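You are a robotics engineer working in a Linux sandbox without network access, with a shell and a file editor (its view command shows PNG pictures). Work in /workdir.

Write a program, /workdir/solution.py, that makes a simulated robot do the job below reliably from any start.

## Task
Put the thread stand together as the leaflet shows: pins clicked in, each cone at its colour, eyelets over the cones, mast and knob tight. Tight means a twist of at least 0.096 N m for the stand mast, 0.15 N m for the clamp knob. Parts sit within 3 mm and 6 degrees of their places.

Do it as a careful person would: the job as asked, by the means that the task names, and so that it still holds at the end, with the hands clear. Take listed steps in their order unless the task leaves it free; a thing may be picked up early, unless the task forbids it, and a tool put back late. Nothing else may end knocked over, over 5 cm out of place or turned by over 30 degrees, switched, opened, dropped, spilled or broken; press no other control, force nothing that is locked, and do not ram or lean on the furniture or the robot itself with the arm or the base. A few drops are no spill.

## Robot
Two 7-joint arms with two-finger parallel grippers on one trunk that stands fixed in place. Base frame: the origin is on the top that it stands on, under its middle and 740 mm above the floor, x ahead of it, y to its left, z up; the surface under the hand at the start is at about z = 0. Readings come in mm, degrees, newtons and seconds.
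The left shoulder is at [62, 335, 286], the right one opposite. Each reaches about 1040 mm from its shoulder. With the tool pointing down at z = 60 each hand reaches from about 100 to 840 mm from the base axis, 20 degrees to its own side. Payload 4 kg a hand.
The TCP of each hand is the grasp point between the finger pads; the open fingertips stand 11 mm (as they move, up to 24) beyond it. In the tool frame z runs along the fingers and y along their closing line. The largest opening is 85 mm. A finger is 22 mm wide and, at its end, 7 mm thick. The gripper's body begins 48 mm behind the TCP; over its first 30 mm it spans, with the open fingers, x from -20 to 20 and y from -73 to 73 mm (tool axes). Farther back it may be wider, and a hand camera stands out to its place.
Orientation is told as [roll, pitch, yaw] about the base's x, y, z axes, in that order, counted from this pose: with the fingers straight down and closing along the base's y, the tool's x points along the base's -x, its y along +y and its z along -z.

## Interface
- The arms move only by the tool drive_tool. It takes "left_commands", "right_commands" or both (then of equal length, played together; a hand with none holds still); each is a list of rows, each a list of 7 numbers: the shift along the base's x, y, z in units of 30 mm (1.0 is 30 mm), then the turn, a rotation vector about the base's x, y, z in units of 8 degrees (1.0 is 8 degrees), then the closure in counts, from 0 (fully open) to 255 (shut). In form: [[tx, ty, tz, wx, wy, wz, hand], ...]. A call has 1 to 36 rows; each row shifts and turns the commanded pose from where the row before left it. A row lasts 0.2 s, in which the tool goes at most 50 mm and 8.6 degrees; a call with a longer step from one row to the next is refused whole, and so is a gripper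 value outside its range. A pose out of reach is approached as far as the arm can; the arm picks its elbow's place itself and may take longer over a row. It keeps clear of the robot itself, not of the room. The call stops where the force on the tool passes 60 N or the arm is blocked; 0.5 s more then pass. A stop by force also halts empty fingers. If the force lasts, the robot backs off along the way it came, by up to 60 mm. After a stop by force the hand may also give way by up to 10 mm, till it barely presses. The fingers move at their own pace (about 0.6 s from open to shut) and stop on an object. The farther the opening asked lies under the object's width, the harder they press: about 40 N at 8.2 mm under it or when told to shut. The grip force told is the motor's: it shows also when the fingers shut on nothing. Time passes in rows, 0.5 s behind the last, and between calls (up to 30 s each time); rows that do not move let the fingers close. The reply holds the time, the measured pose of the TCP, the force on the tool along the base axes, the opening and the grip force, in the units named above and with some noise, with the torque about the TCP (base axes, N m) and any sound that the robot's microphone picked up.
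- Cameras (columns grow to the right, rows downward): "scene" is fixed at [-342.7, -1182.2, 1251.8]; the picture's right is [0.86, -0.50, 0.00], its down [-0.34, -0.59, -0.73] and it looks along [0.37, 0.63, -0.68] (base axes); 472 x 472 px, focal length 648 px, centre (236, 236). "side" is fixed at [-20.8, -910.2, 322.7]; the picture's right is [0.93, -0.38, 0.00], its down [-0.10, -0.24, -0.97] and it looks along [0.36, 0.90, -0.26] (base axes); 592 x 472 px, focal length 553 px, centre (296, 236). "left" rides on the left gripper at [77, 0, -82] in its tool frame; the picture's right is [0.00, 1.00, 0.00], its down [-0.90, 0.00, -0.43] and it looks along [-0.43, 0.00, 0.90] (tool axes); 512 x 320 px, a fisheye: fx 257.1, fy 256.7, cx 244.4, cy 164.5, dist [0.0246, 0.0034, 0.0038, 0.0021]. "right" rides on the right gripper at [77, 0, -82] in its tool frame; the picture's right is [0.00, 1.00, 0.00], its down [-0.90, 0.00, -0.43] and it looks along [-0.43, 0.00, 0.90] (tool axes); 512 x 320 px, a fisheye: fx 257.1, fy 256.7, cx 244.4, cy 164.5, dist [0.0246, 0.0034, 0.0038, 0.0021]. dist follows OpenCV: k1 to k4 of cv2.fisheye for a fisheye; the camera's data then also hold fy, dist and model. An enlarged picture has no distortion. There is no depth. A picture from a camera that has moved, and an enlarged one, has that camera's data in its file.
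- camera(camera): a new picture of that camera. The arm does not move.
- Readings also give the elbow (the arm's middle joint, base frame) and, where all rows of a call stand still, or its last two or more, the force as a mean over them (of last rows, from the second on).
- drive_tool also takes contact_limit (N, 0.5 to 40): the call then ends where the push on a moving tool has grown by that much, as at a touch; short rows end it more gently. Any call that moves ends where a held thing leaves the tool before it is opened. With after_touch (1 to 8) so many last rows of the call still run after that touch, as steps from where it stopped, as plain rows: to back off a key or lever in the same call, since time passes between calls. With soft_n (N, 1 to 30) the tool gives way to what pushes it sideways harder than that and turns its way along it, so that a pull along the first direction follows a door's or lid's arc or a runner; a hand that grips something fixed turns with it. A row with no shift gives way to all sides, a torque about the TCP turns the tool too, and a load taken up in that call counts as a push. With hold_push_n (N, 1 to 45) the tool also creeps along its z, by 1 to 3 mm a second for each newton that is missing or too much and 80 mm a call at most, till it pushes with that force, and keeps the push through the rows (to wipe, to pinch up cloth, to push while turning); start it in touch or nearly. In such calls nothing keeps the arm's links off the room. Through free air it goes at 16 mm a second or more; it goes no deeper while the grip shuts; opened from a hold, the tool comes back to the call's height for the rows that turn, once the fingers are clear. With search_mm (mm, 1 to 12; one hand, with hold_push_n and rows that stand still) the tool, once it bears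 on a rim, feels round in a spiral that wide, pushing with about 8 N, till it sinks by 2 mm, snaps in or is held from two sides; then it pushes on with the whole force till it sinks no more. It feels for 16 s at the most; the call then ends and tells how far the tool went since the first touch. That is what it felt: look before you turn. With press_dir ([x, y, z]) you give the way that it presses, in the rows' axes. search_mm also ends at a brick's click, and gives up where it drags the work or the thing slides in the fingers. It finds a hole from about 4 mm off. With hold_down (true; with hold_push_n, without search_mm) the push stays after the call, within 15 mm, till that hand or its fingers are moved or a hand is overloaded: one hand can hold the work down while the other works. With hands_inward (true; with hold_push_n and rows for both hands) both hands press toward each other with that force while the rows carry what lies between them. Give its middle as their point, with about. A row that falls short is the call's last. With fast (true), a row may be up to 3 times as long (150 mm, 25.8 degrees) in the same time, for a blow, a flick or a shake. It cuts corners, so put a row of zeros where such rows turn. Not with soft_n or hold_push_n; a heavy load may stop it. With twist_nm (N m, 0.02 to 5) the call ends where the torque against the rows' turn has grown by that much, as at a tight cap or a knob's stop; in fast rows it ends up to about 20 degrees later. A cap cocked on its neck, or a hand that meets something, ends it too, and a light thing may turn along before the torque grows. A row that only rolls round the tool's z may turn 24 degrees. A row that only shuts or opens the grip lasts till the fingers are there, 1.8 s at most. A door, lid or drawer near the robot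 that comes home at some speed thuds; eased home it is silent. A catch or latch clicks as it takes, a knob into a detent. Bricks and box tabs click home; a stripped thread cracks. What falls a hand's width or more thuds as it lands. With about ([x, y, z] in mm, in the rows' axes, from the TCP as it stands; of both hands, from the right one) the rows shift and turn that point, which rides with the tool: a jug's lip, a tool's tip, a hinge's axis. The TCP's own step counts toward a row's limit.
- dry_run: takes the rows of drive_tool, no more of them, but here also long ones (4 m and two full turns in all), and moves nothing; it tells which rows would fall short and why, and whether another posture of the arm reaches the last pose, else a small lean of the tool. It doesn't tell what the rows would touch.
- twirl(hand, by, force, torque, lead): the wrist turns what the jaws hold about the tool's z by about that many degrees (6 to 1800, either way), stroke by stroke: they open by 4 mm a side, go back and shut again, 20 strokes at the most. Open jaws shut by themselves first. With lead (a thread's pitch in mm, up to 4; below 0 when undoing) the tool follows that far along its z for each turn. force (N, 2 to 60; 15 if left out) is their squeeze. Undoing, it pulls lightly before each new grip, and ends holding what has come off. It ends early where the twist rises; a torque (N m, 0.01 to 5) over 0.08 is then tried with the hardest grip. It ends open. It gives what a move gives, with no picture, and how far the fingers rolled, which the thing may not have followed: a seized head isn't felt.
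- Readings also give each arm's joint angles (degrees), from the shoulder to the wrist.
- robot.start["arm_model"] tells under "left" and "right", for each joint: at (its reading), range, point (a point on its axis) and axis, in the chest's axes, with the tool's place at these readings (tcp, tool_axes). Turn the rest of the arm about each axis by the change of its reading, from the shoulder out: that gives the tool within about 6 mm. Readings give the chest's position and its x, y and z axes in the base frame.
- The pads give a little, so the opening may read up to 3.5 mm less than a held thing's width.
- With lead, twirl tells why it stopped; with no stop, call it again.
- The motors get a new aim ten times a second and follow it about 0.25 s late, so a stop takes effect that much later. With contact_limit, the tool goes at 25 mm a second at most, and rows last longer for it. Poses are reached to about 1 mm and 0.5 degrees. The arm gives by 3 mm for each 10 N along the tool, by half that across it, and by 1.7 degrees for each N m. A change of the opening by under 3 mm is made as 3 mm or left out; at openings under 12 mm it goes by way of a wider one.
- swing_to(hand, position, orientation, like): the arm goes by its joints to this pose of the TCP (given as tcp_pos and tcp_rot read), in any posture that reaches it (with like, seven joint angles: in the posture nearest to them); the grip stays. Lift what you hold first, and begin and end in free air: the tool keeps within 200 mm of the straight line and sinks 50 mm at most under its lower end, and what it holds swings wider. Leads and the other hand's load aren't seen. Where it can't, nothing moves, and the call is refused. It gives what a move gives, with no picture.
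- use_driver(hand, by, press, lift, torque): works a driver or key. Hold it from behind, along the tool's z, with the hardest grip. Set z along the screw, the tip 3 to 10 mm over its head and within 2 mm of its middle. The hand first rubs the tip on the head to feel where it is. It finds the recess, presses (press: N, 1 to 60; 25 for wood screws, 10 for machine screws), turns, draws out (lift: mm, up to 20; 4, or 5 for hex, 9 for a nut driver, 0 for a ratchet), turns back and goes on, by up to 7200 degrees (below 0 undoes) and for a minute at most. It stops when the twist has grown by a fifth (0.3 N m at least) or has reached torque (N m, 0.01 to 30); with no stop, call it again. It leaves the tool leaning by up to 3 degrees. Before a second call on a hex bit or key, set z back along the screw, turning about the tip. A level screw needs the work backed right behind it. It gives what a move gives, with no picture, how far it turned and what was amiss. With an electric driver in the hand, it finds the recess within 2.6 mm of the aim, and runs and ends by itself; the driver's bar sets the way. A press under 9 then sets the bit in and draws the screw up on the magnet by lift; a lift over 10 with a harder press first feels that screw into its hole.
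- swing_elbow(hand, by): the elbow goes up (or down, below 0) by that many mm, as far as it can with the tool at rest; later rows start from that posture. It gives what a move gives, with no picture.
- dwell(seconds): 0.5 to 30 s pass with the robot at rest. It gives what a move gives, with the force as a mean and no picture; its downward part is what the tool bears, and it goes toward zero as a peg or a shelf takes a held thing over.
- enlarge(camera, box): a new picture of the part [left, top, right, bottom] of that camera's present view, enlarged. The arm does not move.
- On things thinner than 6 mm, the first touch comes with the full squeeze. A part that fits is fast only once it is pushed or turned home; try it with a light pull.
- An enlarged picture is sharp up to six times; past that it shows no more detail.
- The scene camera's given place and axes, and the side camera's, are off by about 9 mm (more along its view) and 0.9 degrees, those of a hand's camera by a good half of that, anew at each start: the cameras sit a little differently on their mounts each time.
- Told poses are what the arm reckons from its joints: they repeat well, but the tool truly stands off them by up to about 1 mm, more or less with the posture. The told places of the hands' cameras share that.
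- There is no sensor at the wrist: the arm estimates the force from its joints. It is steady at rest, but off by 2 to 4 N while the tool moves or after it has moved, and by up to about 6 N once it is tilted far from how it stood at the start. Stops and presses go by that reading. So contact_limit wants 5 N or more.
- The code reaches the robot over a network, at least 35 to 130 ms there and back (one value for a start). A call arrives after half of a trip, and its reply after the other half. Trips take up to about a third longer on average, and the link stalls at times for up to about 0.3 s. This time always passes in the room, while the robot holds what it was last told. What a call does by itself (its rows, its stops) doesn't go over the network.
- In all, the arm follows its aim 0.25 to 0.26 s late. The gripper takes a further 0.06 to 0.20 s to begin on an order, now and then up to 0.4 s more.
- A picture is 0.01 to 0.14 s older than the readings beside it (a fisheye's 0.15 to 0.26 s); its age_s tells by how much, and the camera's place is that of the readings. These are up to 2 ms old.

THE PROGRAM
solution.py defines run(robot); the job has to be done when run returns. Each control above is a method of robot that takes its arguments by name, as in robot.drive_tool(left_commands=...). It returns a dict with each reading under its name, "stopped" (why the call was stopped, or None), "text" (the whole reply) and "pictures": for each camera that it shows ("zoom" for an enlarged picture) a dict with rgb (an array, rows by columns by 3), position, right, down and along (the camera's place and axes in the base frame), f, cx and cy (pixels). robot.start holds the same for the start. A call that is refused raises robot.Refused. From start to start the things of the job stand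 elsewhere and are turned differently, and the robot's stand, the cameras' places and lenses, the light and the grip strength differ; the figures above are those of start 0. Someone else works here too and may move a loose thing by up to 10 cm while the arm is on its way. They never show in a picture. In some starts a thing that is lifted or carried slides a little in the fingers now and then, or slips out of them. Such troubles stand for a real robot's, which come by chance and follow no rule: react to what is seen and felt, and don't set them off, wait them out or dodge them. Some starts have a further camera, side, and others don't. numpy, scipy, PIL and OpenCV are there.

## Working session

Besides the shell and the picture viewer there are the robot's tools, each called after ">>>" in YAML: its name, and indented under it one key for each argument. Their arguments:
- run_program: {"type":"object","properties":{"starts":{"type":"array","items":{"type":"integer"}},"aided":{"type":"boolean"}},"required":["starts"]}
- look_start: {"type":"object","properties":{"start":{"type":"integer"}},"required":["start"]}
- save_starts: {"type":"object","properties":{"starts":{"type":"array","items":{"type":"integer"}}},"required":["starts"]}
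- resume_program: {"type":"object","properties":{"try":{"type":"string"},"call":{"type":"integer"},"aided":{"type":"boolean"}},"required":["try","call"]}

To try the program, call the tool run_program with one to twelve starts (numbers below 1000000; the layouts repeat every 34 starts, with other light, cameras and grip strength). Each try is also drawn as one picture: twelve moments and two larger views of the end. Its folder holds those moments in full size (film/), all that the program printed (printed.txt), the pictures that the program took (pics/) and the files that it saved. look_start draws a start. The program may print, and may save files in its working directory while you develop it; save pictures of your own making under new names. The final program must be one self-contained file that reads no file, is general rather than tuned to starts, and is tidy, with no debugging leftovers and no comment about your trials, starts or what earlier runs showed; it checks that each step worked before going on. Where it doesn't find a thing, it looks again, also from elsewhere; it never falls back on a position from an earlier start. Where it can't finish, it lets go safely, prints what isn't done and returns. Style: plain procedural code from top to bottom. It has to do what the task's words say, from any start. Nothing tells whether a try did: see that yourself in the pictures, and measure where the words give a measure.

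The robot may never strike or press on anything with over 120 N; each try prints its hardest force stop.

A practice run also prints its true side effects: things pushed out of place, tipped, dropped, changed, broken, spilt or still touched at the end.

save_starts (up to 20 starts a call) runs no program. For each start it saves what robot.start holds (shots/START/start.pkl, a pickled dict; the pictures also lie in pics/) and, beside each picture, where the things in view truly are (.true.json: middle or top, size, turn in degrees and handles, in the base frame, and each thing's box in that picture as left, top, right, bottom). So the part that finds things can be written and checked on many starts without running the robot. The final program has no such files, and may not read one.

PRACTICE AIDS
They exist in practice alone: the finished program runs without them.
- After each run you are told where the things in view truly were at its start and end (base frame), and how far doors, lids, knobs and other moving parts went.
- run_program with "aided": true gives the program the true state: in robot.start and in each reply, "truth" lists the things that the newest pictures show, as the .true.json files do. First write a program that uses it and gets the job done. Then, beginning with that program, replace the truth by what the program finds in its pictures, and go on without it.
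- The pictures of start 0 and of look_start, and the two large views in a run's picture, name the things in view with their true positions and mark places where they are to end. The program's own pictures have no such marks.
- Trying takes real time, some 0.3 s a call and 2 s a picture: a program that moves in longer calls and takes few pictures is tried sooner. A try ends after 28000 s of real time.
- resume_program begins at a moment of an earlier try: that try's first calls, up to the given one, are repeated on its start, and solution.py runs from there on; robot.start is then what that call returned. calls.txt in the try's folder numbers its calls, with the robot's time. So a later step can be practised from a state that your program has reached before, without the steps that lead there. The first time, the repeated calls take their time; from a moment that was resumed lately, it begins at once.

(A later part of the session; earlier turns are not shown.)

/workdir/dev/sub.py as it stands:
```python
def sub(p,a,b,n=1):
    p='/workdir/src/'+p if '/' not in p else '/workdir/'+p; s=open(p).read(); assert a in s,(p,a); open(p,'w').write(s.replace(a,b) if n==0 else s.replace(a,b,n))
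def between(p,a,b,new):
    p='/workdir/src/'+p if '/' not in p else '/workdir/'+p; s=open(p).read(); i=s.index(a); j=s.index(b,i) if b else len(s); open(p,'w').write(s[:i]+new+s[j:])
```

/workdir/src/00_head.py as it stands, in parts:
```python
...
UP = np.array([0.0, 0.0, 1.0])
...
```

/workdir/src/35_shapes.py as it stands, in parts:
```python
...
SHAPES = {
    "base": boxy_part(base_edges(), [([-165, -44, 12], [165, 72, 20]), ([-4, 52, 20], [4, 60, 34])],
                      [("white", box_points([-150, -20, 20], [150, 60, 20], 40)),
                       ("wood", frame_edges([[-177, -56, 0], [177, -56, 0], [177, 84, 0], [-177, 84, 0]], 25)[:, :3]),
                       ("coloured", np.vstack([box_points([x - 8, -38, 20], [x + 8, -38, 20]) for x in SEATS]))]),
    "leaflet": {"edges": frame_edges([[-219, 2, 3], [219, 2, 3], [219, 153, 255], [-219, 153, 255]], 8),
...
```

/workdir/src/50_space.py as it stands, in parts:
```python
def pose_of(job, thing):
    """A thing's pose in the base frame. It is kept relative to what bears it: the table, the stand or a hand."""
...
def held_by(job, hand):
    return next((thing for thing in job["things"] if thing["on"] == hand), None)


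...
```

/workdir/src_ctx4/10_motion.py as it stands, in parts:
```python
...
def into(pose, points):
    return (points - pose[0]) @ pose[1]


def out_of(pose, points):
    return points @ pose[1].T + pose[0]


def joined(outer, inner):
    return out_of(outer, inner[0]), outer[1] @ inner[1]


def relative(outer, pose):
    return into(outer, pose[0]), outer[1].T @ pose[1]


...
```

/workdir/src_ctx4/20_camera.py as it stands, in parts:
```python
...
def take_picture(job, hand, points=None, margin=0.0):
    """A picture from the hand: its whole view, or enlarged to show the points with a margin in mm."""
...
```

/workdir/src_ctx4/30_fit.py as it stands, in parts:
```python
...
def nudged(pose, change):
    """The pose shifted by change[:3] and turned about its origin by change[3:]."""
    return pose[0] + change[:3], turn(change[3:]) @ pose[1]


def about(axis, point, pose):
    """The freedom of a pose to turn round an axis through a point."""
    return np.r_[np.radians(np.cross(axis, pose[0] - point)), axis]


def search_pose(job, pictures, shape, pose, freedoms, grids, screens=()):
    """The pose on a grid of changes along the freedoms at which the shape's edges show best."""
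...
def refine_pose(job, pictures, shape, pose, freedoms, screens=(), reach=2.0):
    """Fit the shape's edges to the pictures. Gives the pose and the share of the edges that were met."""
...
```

View /workdir/tmp/m.png

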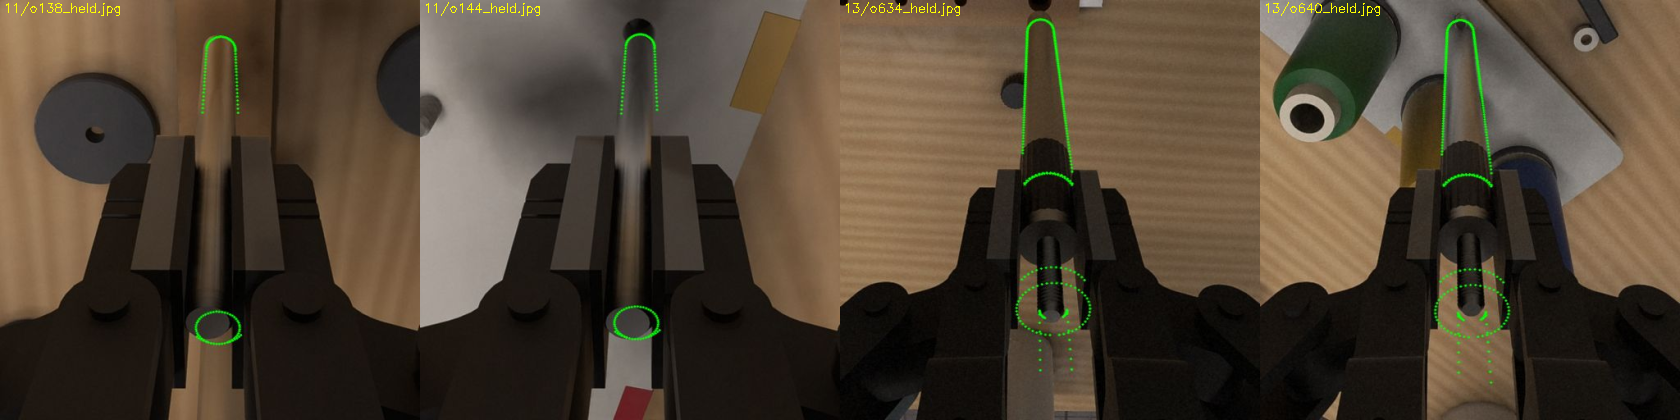

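```bash
cd /workdir && cat > /tmp/e5.py <<'E'
import sys; sys.path.insert(0,'/workdir/dev')
from sub import *
between('65_grip.py','    hanging =','    axes = Rotation','''    swing = np.linspace(-2.4, 2.4, 7) if kind != "bar" and was[1][2, 2] > 0.9 else np.linspace(-30.0, 30.0, 31)
    grids = [np.linspace(-2.0, 2.0, 9), np.linspace(-2.0, 2.0, 7), [-2.0, 0.0, 2.0], swing]
    best, middle = (was, 0.0, -1.0), into(was, pinch)
    for slide in np.r_[0.0:37.0:4.0, -4.0, -8.0]:
        freedoms = np.array([aside, down, across, *tips[1:]])
        pose = search_pose(job, [picture], shape, nudged(was, slide * down), freedoms, grids[:len(freedoms)])
        for freedoms in ([aside, down, *tips], [across, aside, down, *tips], [across, aside, down, *tips]):
            pose, share = refine_pose(job, [picture], shape, pose, np.array(freedoms), reach=1.5)
            strayed = abs((out_of(pose, middle) - pinch) @ across[:3])
            best = max(best, (pose, share, share - 0.008 * strayed ** 2 - 0.04 * (slide != 0.0) + 0.02 * len(freedoms)), key=lambda entry: entry[2])
        if best[1] > 0.87:
            break
''')
E
python3 /tmp/e5.py; (python3 dev/h5.py pin mast pad > /tmp/a.txt & python3 dev/h5.py knob bar insert cone > /tmp/b.txt; wait; cat /tmp/a.txt /tmp/b.txt)
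```

```text
pad over 1:232 [-0.  -0.   3.5  0.1 -0.2] 0.87 | slid 6 [-0.1  0.   0.1 -0.  -0. ] 0.87
pin over 10:111 [ 3.   0.1 -0.8 -0.   1.2] 0.95 | slid 6 [-0.  0.  0. -0.  0.] 0.95
pin over 11:081 [ 0.1 -0.1 -0.2  0.1 -0. ] 0.70 | slid 16 [ 0. -0. -0.  0.  0.] 0.70
pin lifted 11:138 [-0.2 -0.3  1.  -0.3  0.2] 0.75 | slid 24 [-3.6 -0.   9.1 -0.3 -1.5] 0.82
pad over 11:236 [ 0.  -0.1  2.3 -0.1  0.2] 0.94 | slid 5 [ 0.1 -0.  -0.1  0.   0.1] 0.90
mast lifted 13:634 [-0.2  0.2 21.5 -0.   0.3] 0.93 | slid 11 [ 0.  0. -0.  0. -0.] 0.93
mast over 13:640 [-7.8 -0.4  1.1  0.1 -2.2] 0.85 | slid 16 [ 0.  -0.   0.1 -0.   0. ] 0.85
mast over 13:739 [-6.2  0.5 -7.5 -0.2 -2.1] 0.89 | slid 24 [-1.6  0.1 -0.9 -0.  -0.6] 0.89
mast over 13:845 [-0.4 -0.  -0.2 -0.  -0.2] 0.89 | slid 23 [-1.6  0.1 -1.  -0.  -0.7] 0.90
pad lifted 4:276 [-1.4 -0.1  2.1 -0.1 -0. ] 0.90 | slid 2 [ 0.8 -0.  -1.   0.1  0.5] 0.93
pin over 6:079 [ 5.   0.5 -1.1 -0.1  2.3] 0.80 | slid 22 [ 0.2  0.  -0.6  0.  -0.2] 0.80
pin over 7:148 [ 3.5  0.1  0.9 -0.   2.6] 0.94 | slid 20 [ 0.8 -0.  -1.9 -0.1 -0.8] 0.88
('mast', 'lifted') 7 med [-0.2   0.51 -0.08  0.16 -0.05  0.94] mad [1.08 0.41 0.26 0.35 0.07] bad 0.0
('mast', 'over') 9 med [ 0.08 -0.04 -0.2   0.   -0.05  0.89] mad [0.17 0.21 0.09 0.08 0.09] bad 2.0
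('pad', 'lifted') 36 med [-0.32 -0.08  1.02 -0.04 -0.32  0.96] mad [1.12 0.61 0.69 0.22 0.24] bad 1.0
('pad', 'over') 35 med [ 0.02 -0.01 -0.02 -0.08  0.04  0.95] mad [0.06 0.03 0.09 0.15 0.1 ] bad 0.0
('pin', 'lifted') 40 med [-0.36  0.16  0.38 -0.13 -0.02  0.9 ] mad [0.61 0.47 0.36 0.23 0.15] bad 1.0
('pin', 'over') 40 med [ 0.07 -0.01 -0.06  0.03 -0.01  0.93] mad [0.12 0.15 0.25 0.1  0.1 ] bad 1.0
red cone over 11:500 [-0.1  0.   5.1  0.  -0. ] 0.89 | slid 23 [ 0.  0. -0. -0.  0.] 0.89
bar lifted 11:657 [ 1.1 -0.4 -0.9 -0.3  3.8] 0.93 | slid 5 [-0.  0.  0.  0. -0.] 0.94
bar over 11:663 [ 0.3  0.  -2.  -0.1  8.9] 0.93 | slid 4 [ 0.  0. -0.  0.  0.] 0.93
yellow cone over 13:586 [ 0.3 -0.3  1.4  0.2  0.1] 0.88 | slid 3 [ 0.  0.  0.  0. -0.] 0.88
red cone lifted 3:467 [-3.2 -0.4 -0.4  0.2  0.2] 0.96 | slid 9 [ 0.  0.  0.  0. -0.] 0.95
('bar', 'lifted') 6 med [ 0.32  0.17 -0.39 -0.13  0.53  0.94] mad [1.23 1.35 0.57 0.15 0.54] bad 0.0
('bar', 'over') 6 med [-0.04 -0.    0.11 -0.02 -0.06  0.96] mad [0.1  0.07 0.12 0.02 0.09] bad 0.0
('cone', 'lifted') 30 med [-0.44  0.49 -0.26 -0.05 -0.18  0.93] mad [2.03 0.78 0.28 0.21 0.12] bad 0.0
('cone', 'over') 29 med [ 0.35 -0.05 -0.01  0.02  0.16  0.9 ] mad [0.14 0.07 0.09 0.03 0.06] bad 0.0
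('insert', 'lifted') 32 med [ 0.21  0.11 -0.12 -0.06  0.02  0.98] mad [0.99 0.68 0.29 0.1  0.07] bad 0.0
('insert', 'over') 32 med [-0.   -0.    0.03  0.    0.02  0.95] mad [0.04 0.04 0.05 0.05 0.04] bad 0.0
('knob', 'lifted') 5 med [ 0.64  0.56 -0.4   0.    0.    0.92] mad [1.03 1.   0.64 0.   0.  ] bad 0.0
('knob', 'over') 5 med [ 0.2  -0.01 -0.26 -0.   -0.    0.92] mad [0.17 0.03 0.14 0.   0.  ] bad 0.0
```

```bash
cd /workdir && cat > src/65_grip.py <<'E'


def fit_held(job, picture, kind, grip):
    """How a thing sits in the hand, also after sliding or tipping in the fingers, and the share of its edges met.

    Of two fits that meet as many edges, the one nearer to how it sat before is believed."""
    tool, shape = picture["tool"], SHAPES[kind]
    was = joined(tool, grip)
    squash = tool[1] @ np.diag([1.0, min(1.0, picture["opening"] / 57.5) if kind == "pad" else 1.0, 1.0]) @ tool[1].T
    was, pinch = (was[0], squash @ was[1]), out_of(tool, np.array([0.0, 0.0, 12.0]))
    across, aside, down = np.pad([np.cross(UP, tool[1][:, 1]), tool[1][:, 1], -UP], [(0, 0), (0, 3)])
    tips = [] if kind == "knob" else [about(axis, pinch, was) for axis in (tool[1][:, 1], np.cross(was[1][:, 2], tool[1][:, 1]))]
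    swing, count = (2.4, 7) if kind not in ("bar", "pad") and was[1][2, 2] > 0.9 else (30.0, 31)
    sought = np.array([aside, down, across, *tips[:1]])
    grids = [np.linspace(-2.0, 2.0, 9), np.linspace(-2.0, 2.0, 7), [-2.0, 0.0, 2.0], np.linspace(-swing, swing, count)]
    best = (was, 0.0, -1.0)
    for slide in (None, *np.arange(0.0, 37.0, 4.0), -4.0, -8.0):
        pose = was if slide is None else search_pose(job, [picture], shape, nudged(was, slide * down), sought, grids[:len(sought)])
        for freedoms in ([aside, down, *tips], [across, aside, down, *tips], [across, aside, down, *tips]):
            pose, share = refine_pose(job, [picture], shape, pose, np.array(freedoms), reach=1.5)
            strayed = (out_of(pose, into(was, pinch)) - pinch) @ across[:3]
            tipped = np.degrees(np.linalg.norm(pose[1][:, 2] - was[1][:, 2])) / swing
            belief = share + 0.04 * (across is freedoms[0]) - 0.008 * strayed ** 2 - 0.15 * tipped ** 2 - 0.04 * bool(slide)
            best = max(best, (pose, share, belief), key=lambda entry: entry[2])
        if best[1] > 0.87:
            break
    axes = Rotation.from_matrix(np.linalg.inv(squash) @ best[0][1]).as_matrix()
    return relative(tool, (best[0][0], axes)), best[1]


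def measure_grip(job, hand):
    """Look how the held thing sits in the hand now."""
    thing = held_by(job, hand)
    solid = out_of(pose_of(job, thing), SHAPES[thing["kind"]]["solid"])
    picture = take_picture(job, hand, np.vstack([solid, solid - 20.0 * UP]), 8.0)
    grip, share = fit_held(job, picture, thing["kind"], thing["pose"])
    if share > 0.55:
        thing["pose"] = grip
E
sed -i 's/across, aside, down = np.pad(\(.*\), \[(0, 0), (0, 3)\])/across, aside, down = np.pad(\1, [(0, 0), (0, 3)])/' src/65_grip.py
(python3 dev/h5.py pin mast pad > /tmp/a.txt & python3 dev/h5.py knob bar insert cone > /tmp/b.txt; wait; cat /tmp/a.txt /tmp/b.txt | grep -v "med")
```

```text
pad over 1:232 [-0.2 -0.   3.8  0.1 -0.2] 0.88 | slid 6 [-0.  -0.  -0.  -0.   0.1] 0.93
pin over 11:081 [ 0.1 -0.1 -0.2  0.1 -0. ] 0.70 | slid 16 [-0. -0.  0.  0.  0.] 0.70
pad over 11:236 [ 0.1 -0.1  2.2 -0.1  0.2] 0.90 | slid 5 [ 0.  0. -0.  0.  0.] 0.89
mast lifted 13:634 [-0.2  0.2 21.5 -0.   0.3] 0.93 | slid 11 [ 0.  0. -0.  0. -0.] 0.93
mast over 13:640 [-7.8 -0.4  1.1  0.1 -2.2] 0.85 | slid 16 [ 0.  -0.   0.1 -0.   0. ] 0.85
mast over 13:739 [-5.8  0.5 -6.6 -0.2 -1.7] 0.89 | slid 24 [-2.   0.1 -1.8 -0.  -1. ] 0.89
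mast over 13:845 [-0.8  0.  -1.1 -0.  -0.5] 0.89 | slid 23 [-1.6  0.1 -1.  -0.  -0.7] 0.90
pad lifted 4:276 [-1.4 -0.1  2.1 -0.1 -0. ] 0.90 | slid 2 [ 0.8 -0.  -1.1  0.   0.7] 0.97
red cone over 11:500 [-0.1  0.   5.1  0.  -0. ] 0.89 | slid 23 [ 0.  0. -0. -0.  0.] 0.89
bar lifted 11:657 [ 1.1 -0.4 -0.9 -0.3  3.8] 0.93 | slid 5 [-0.  0.  0.  0. -0.] 0.94
bar over 11:663 [ 0.3  0.  -2.  -0.1  8.9] 0.93 | slid 4 [ 0.  0. -0.  0.  0.] 0.93
yellow cone over 13:586 [ 0.3 -0.3  1.4  0.2  0.1] 0.88 | slid 3 [-0.  0.  0.  0. -0.] 0.89
red cone lifted 3:467 [-3.2 -0.4 -0.4  0.2  0.2] 0.96 | slid 9 [ 0.  0.  0.  0. -0.] 0.95
```

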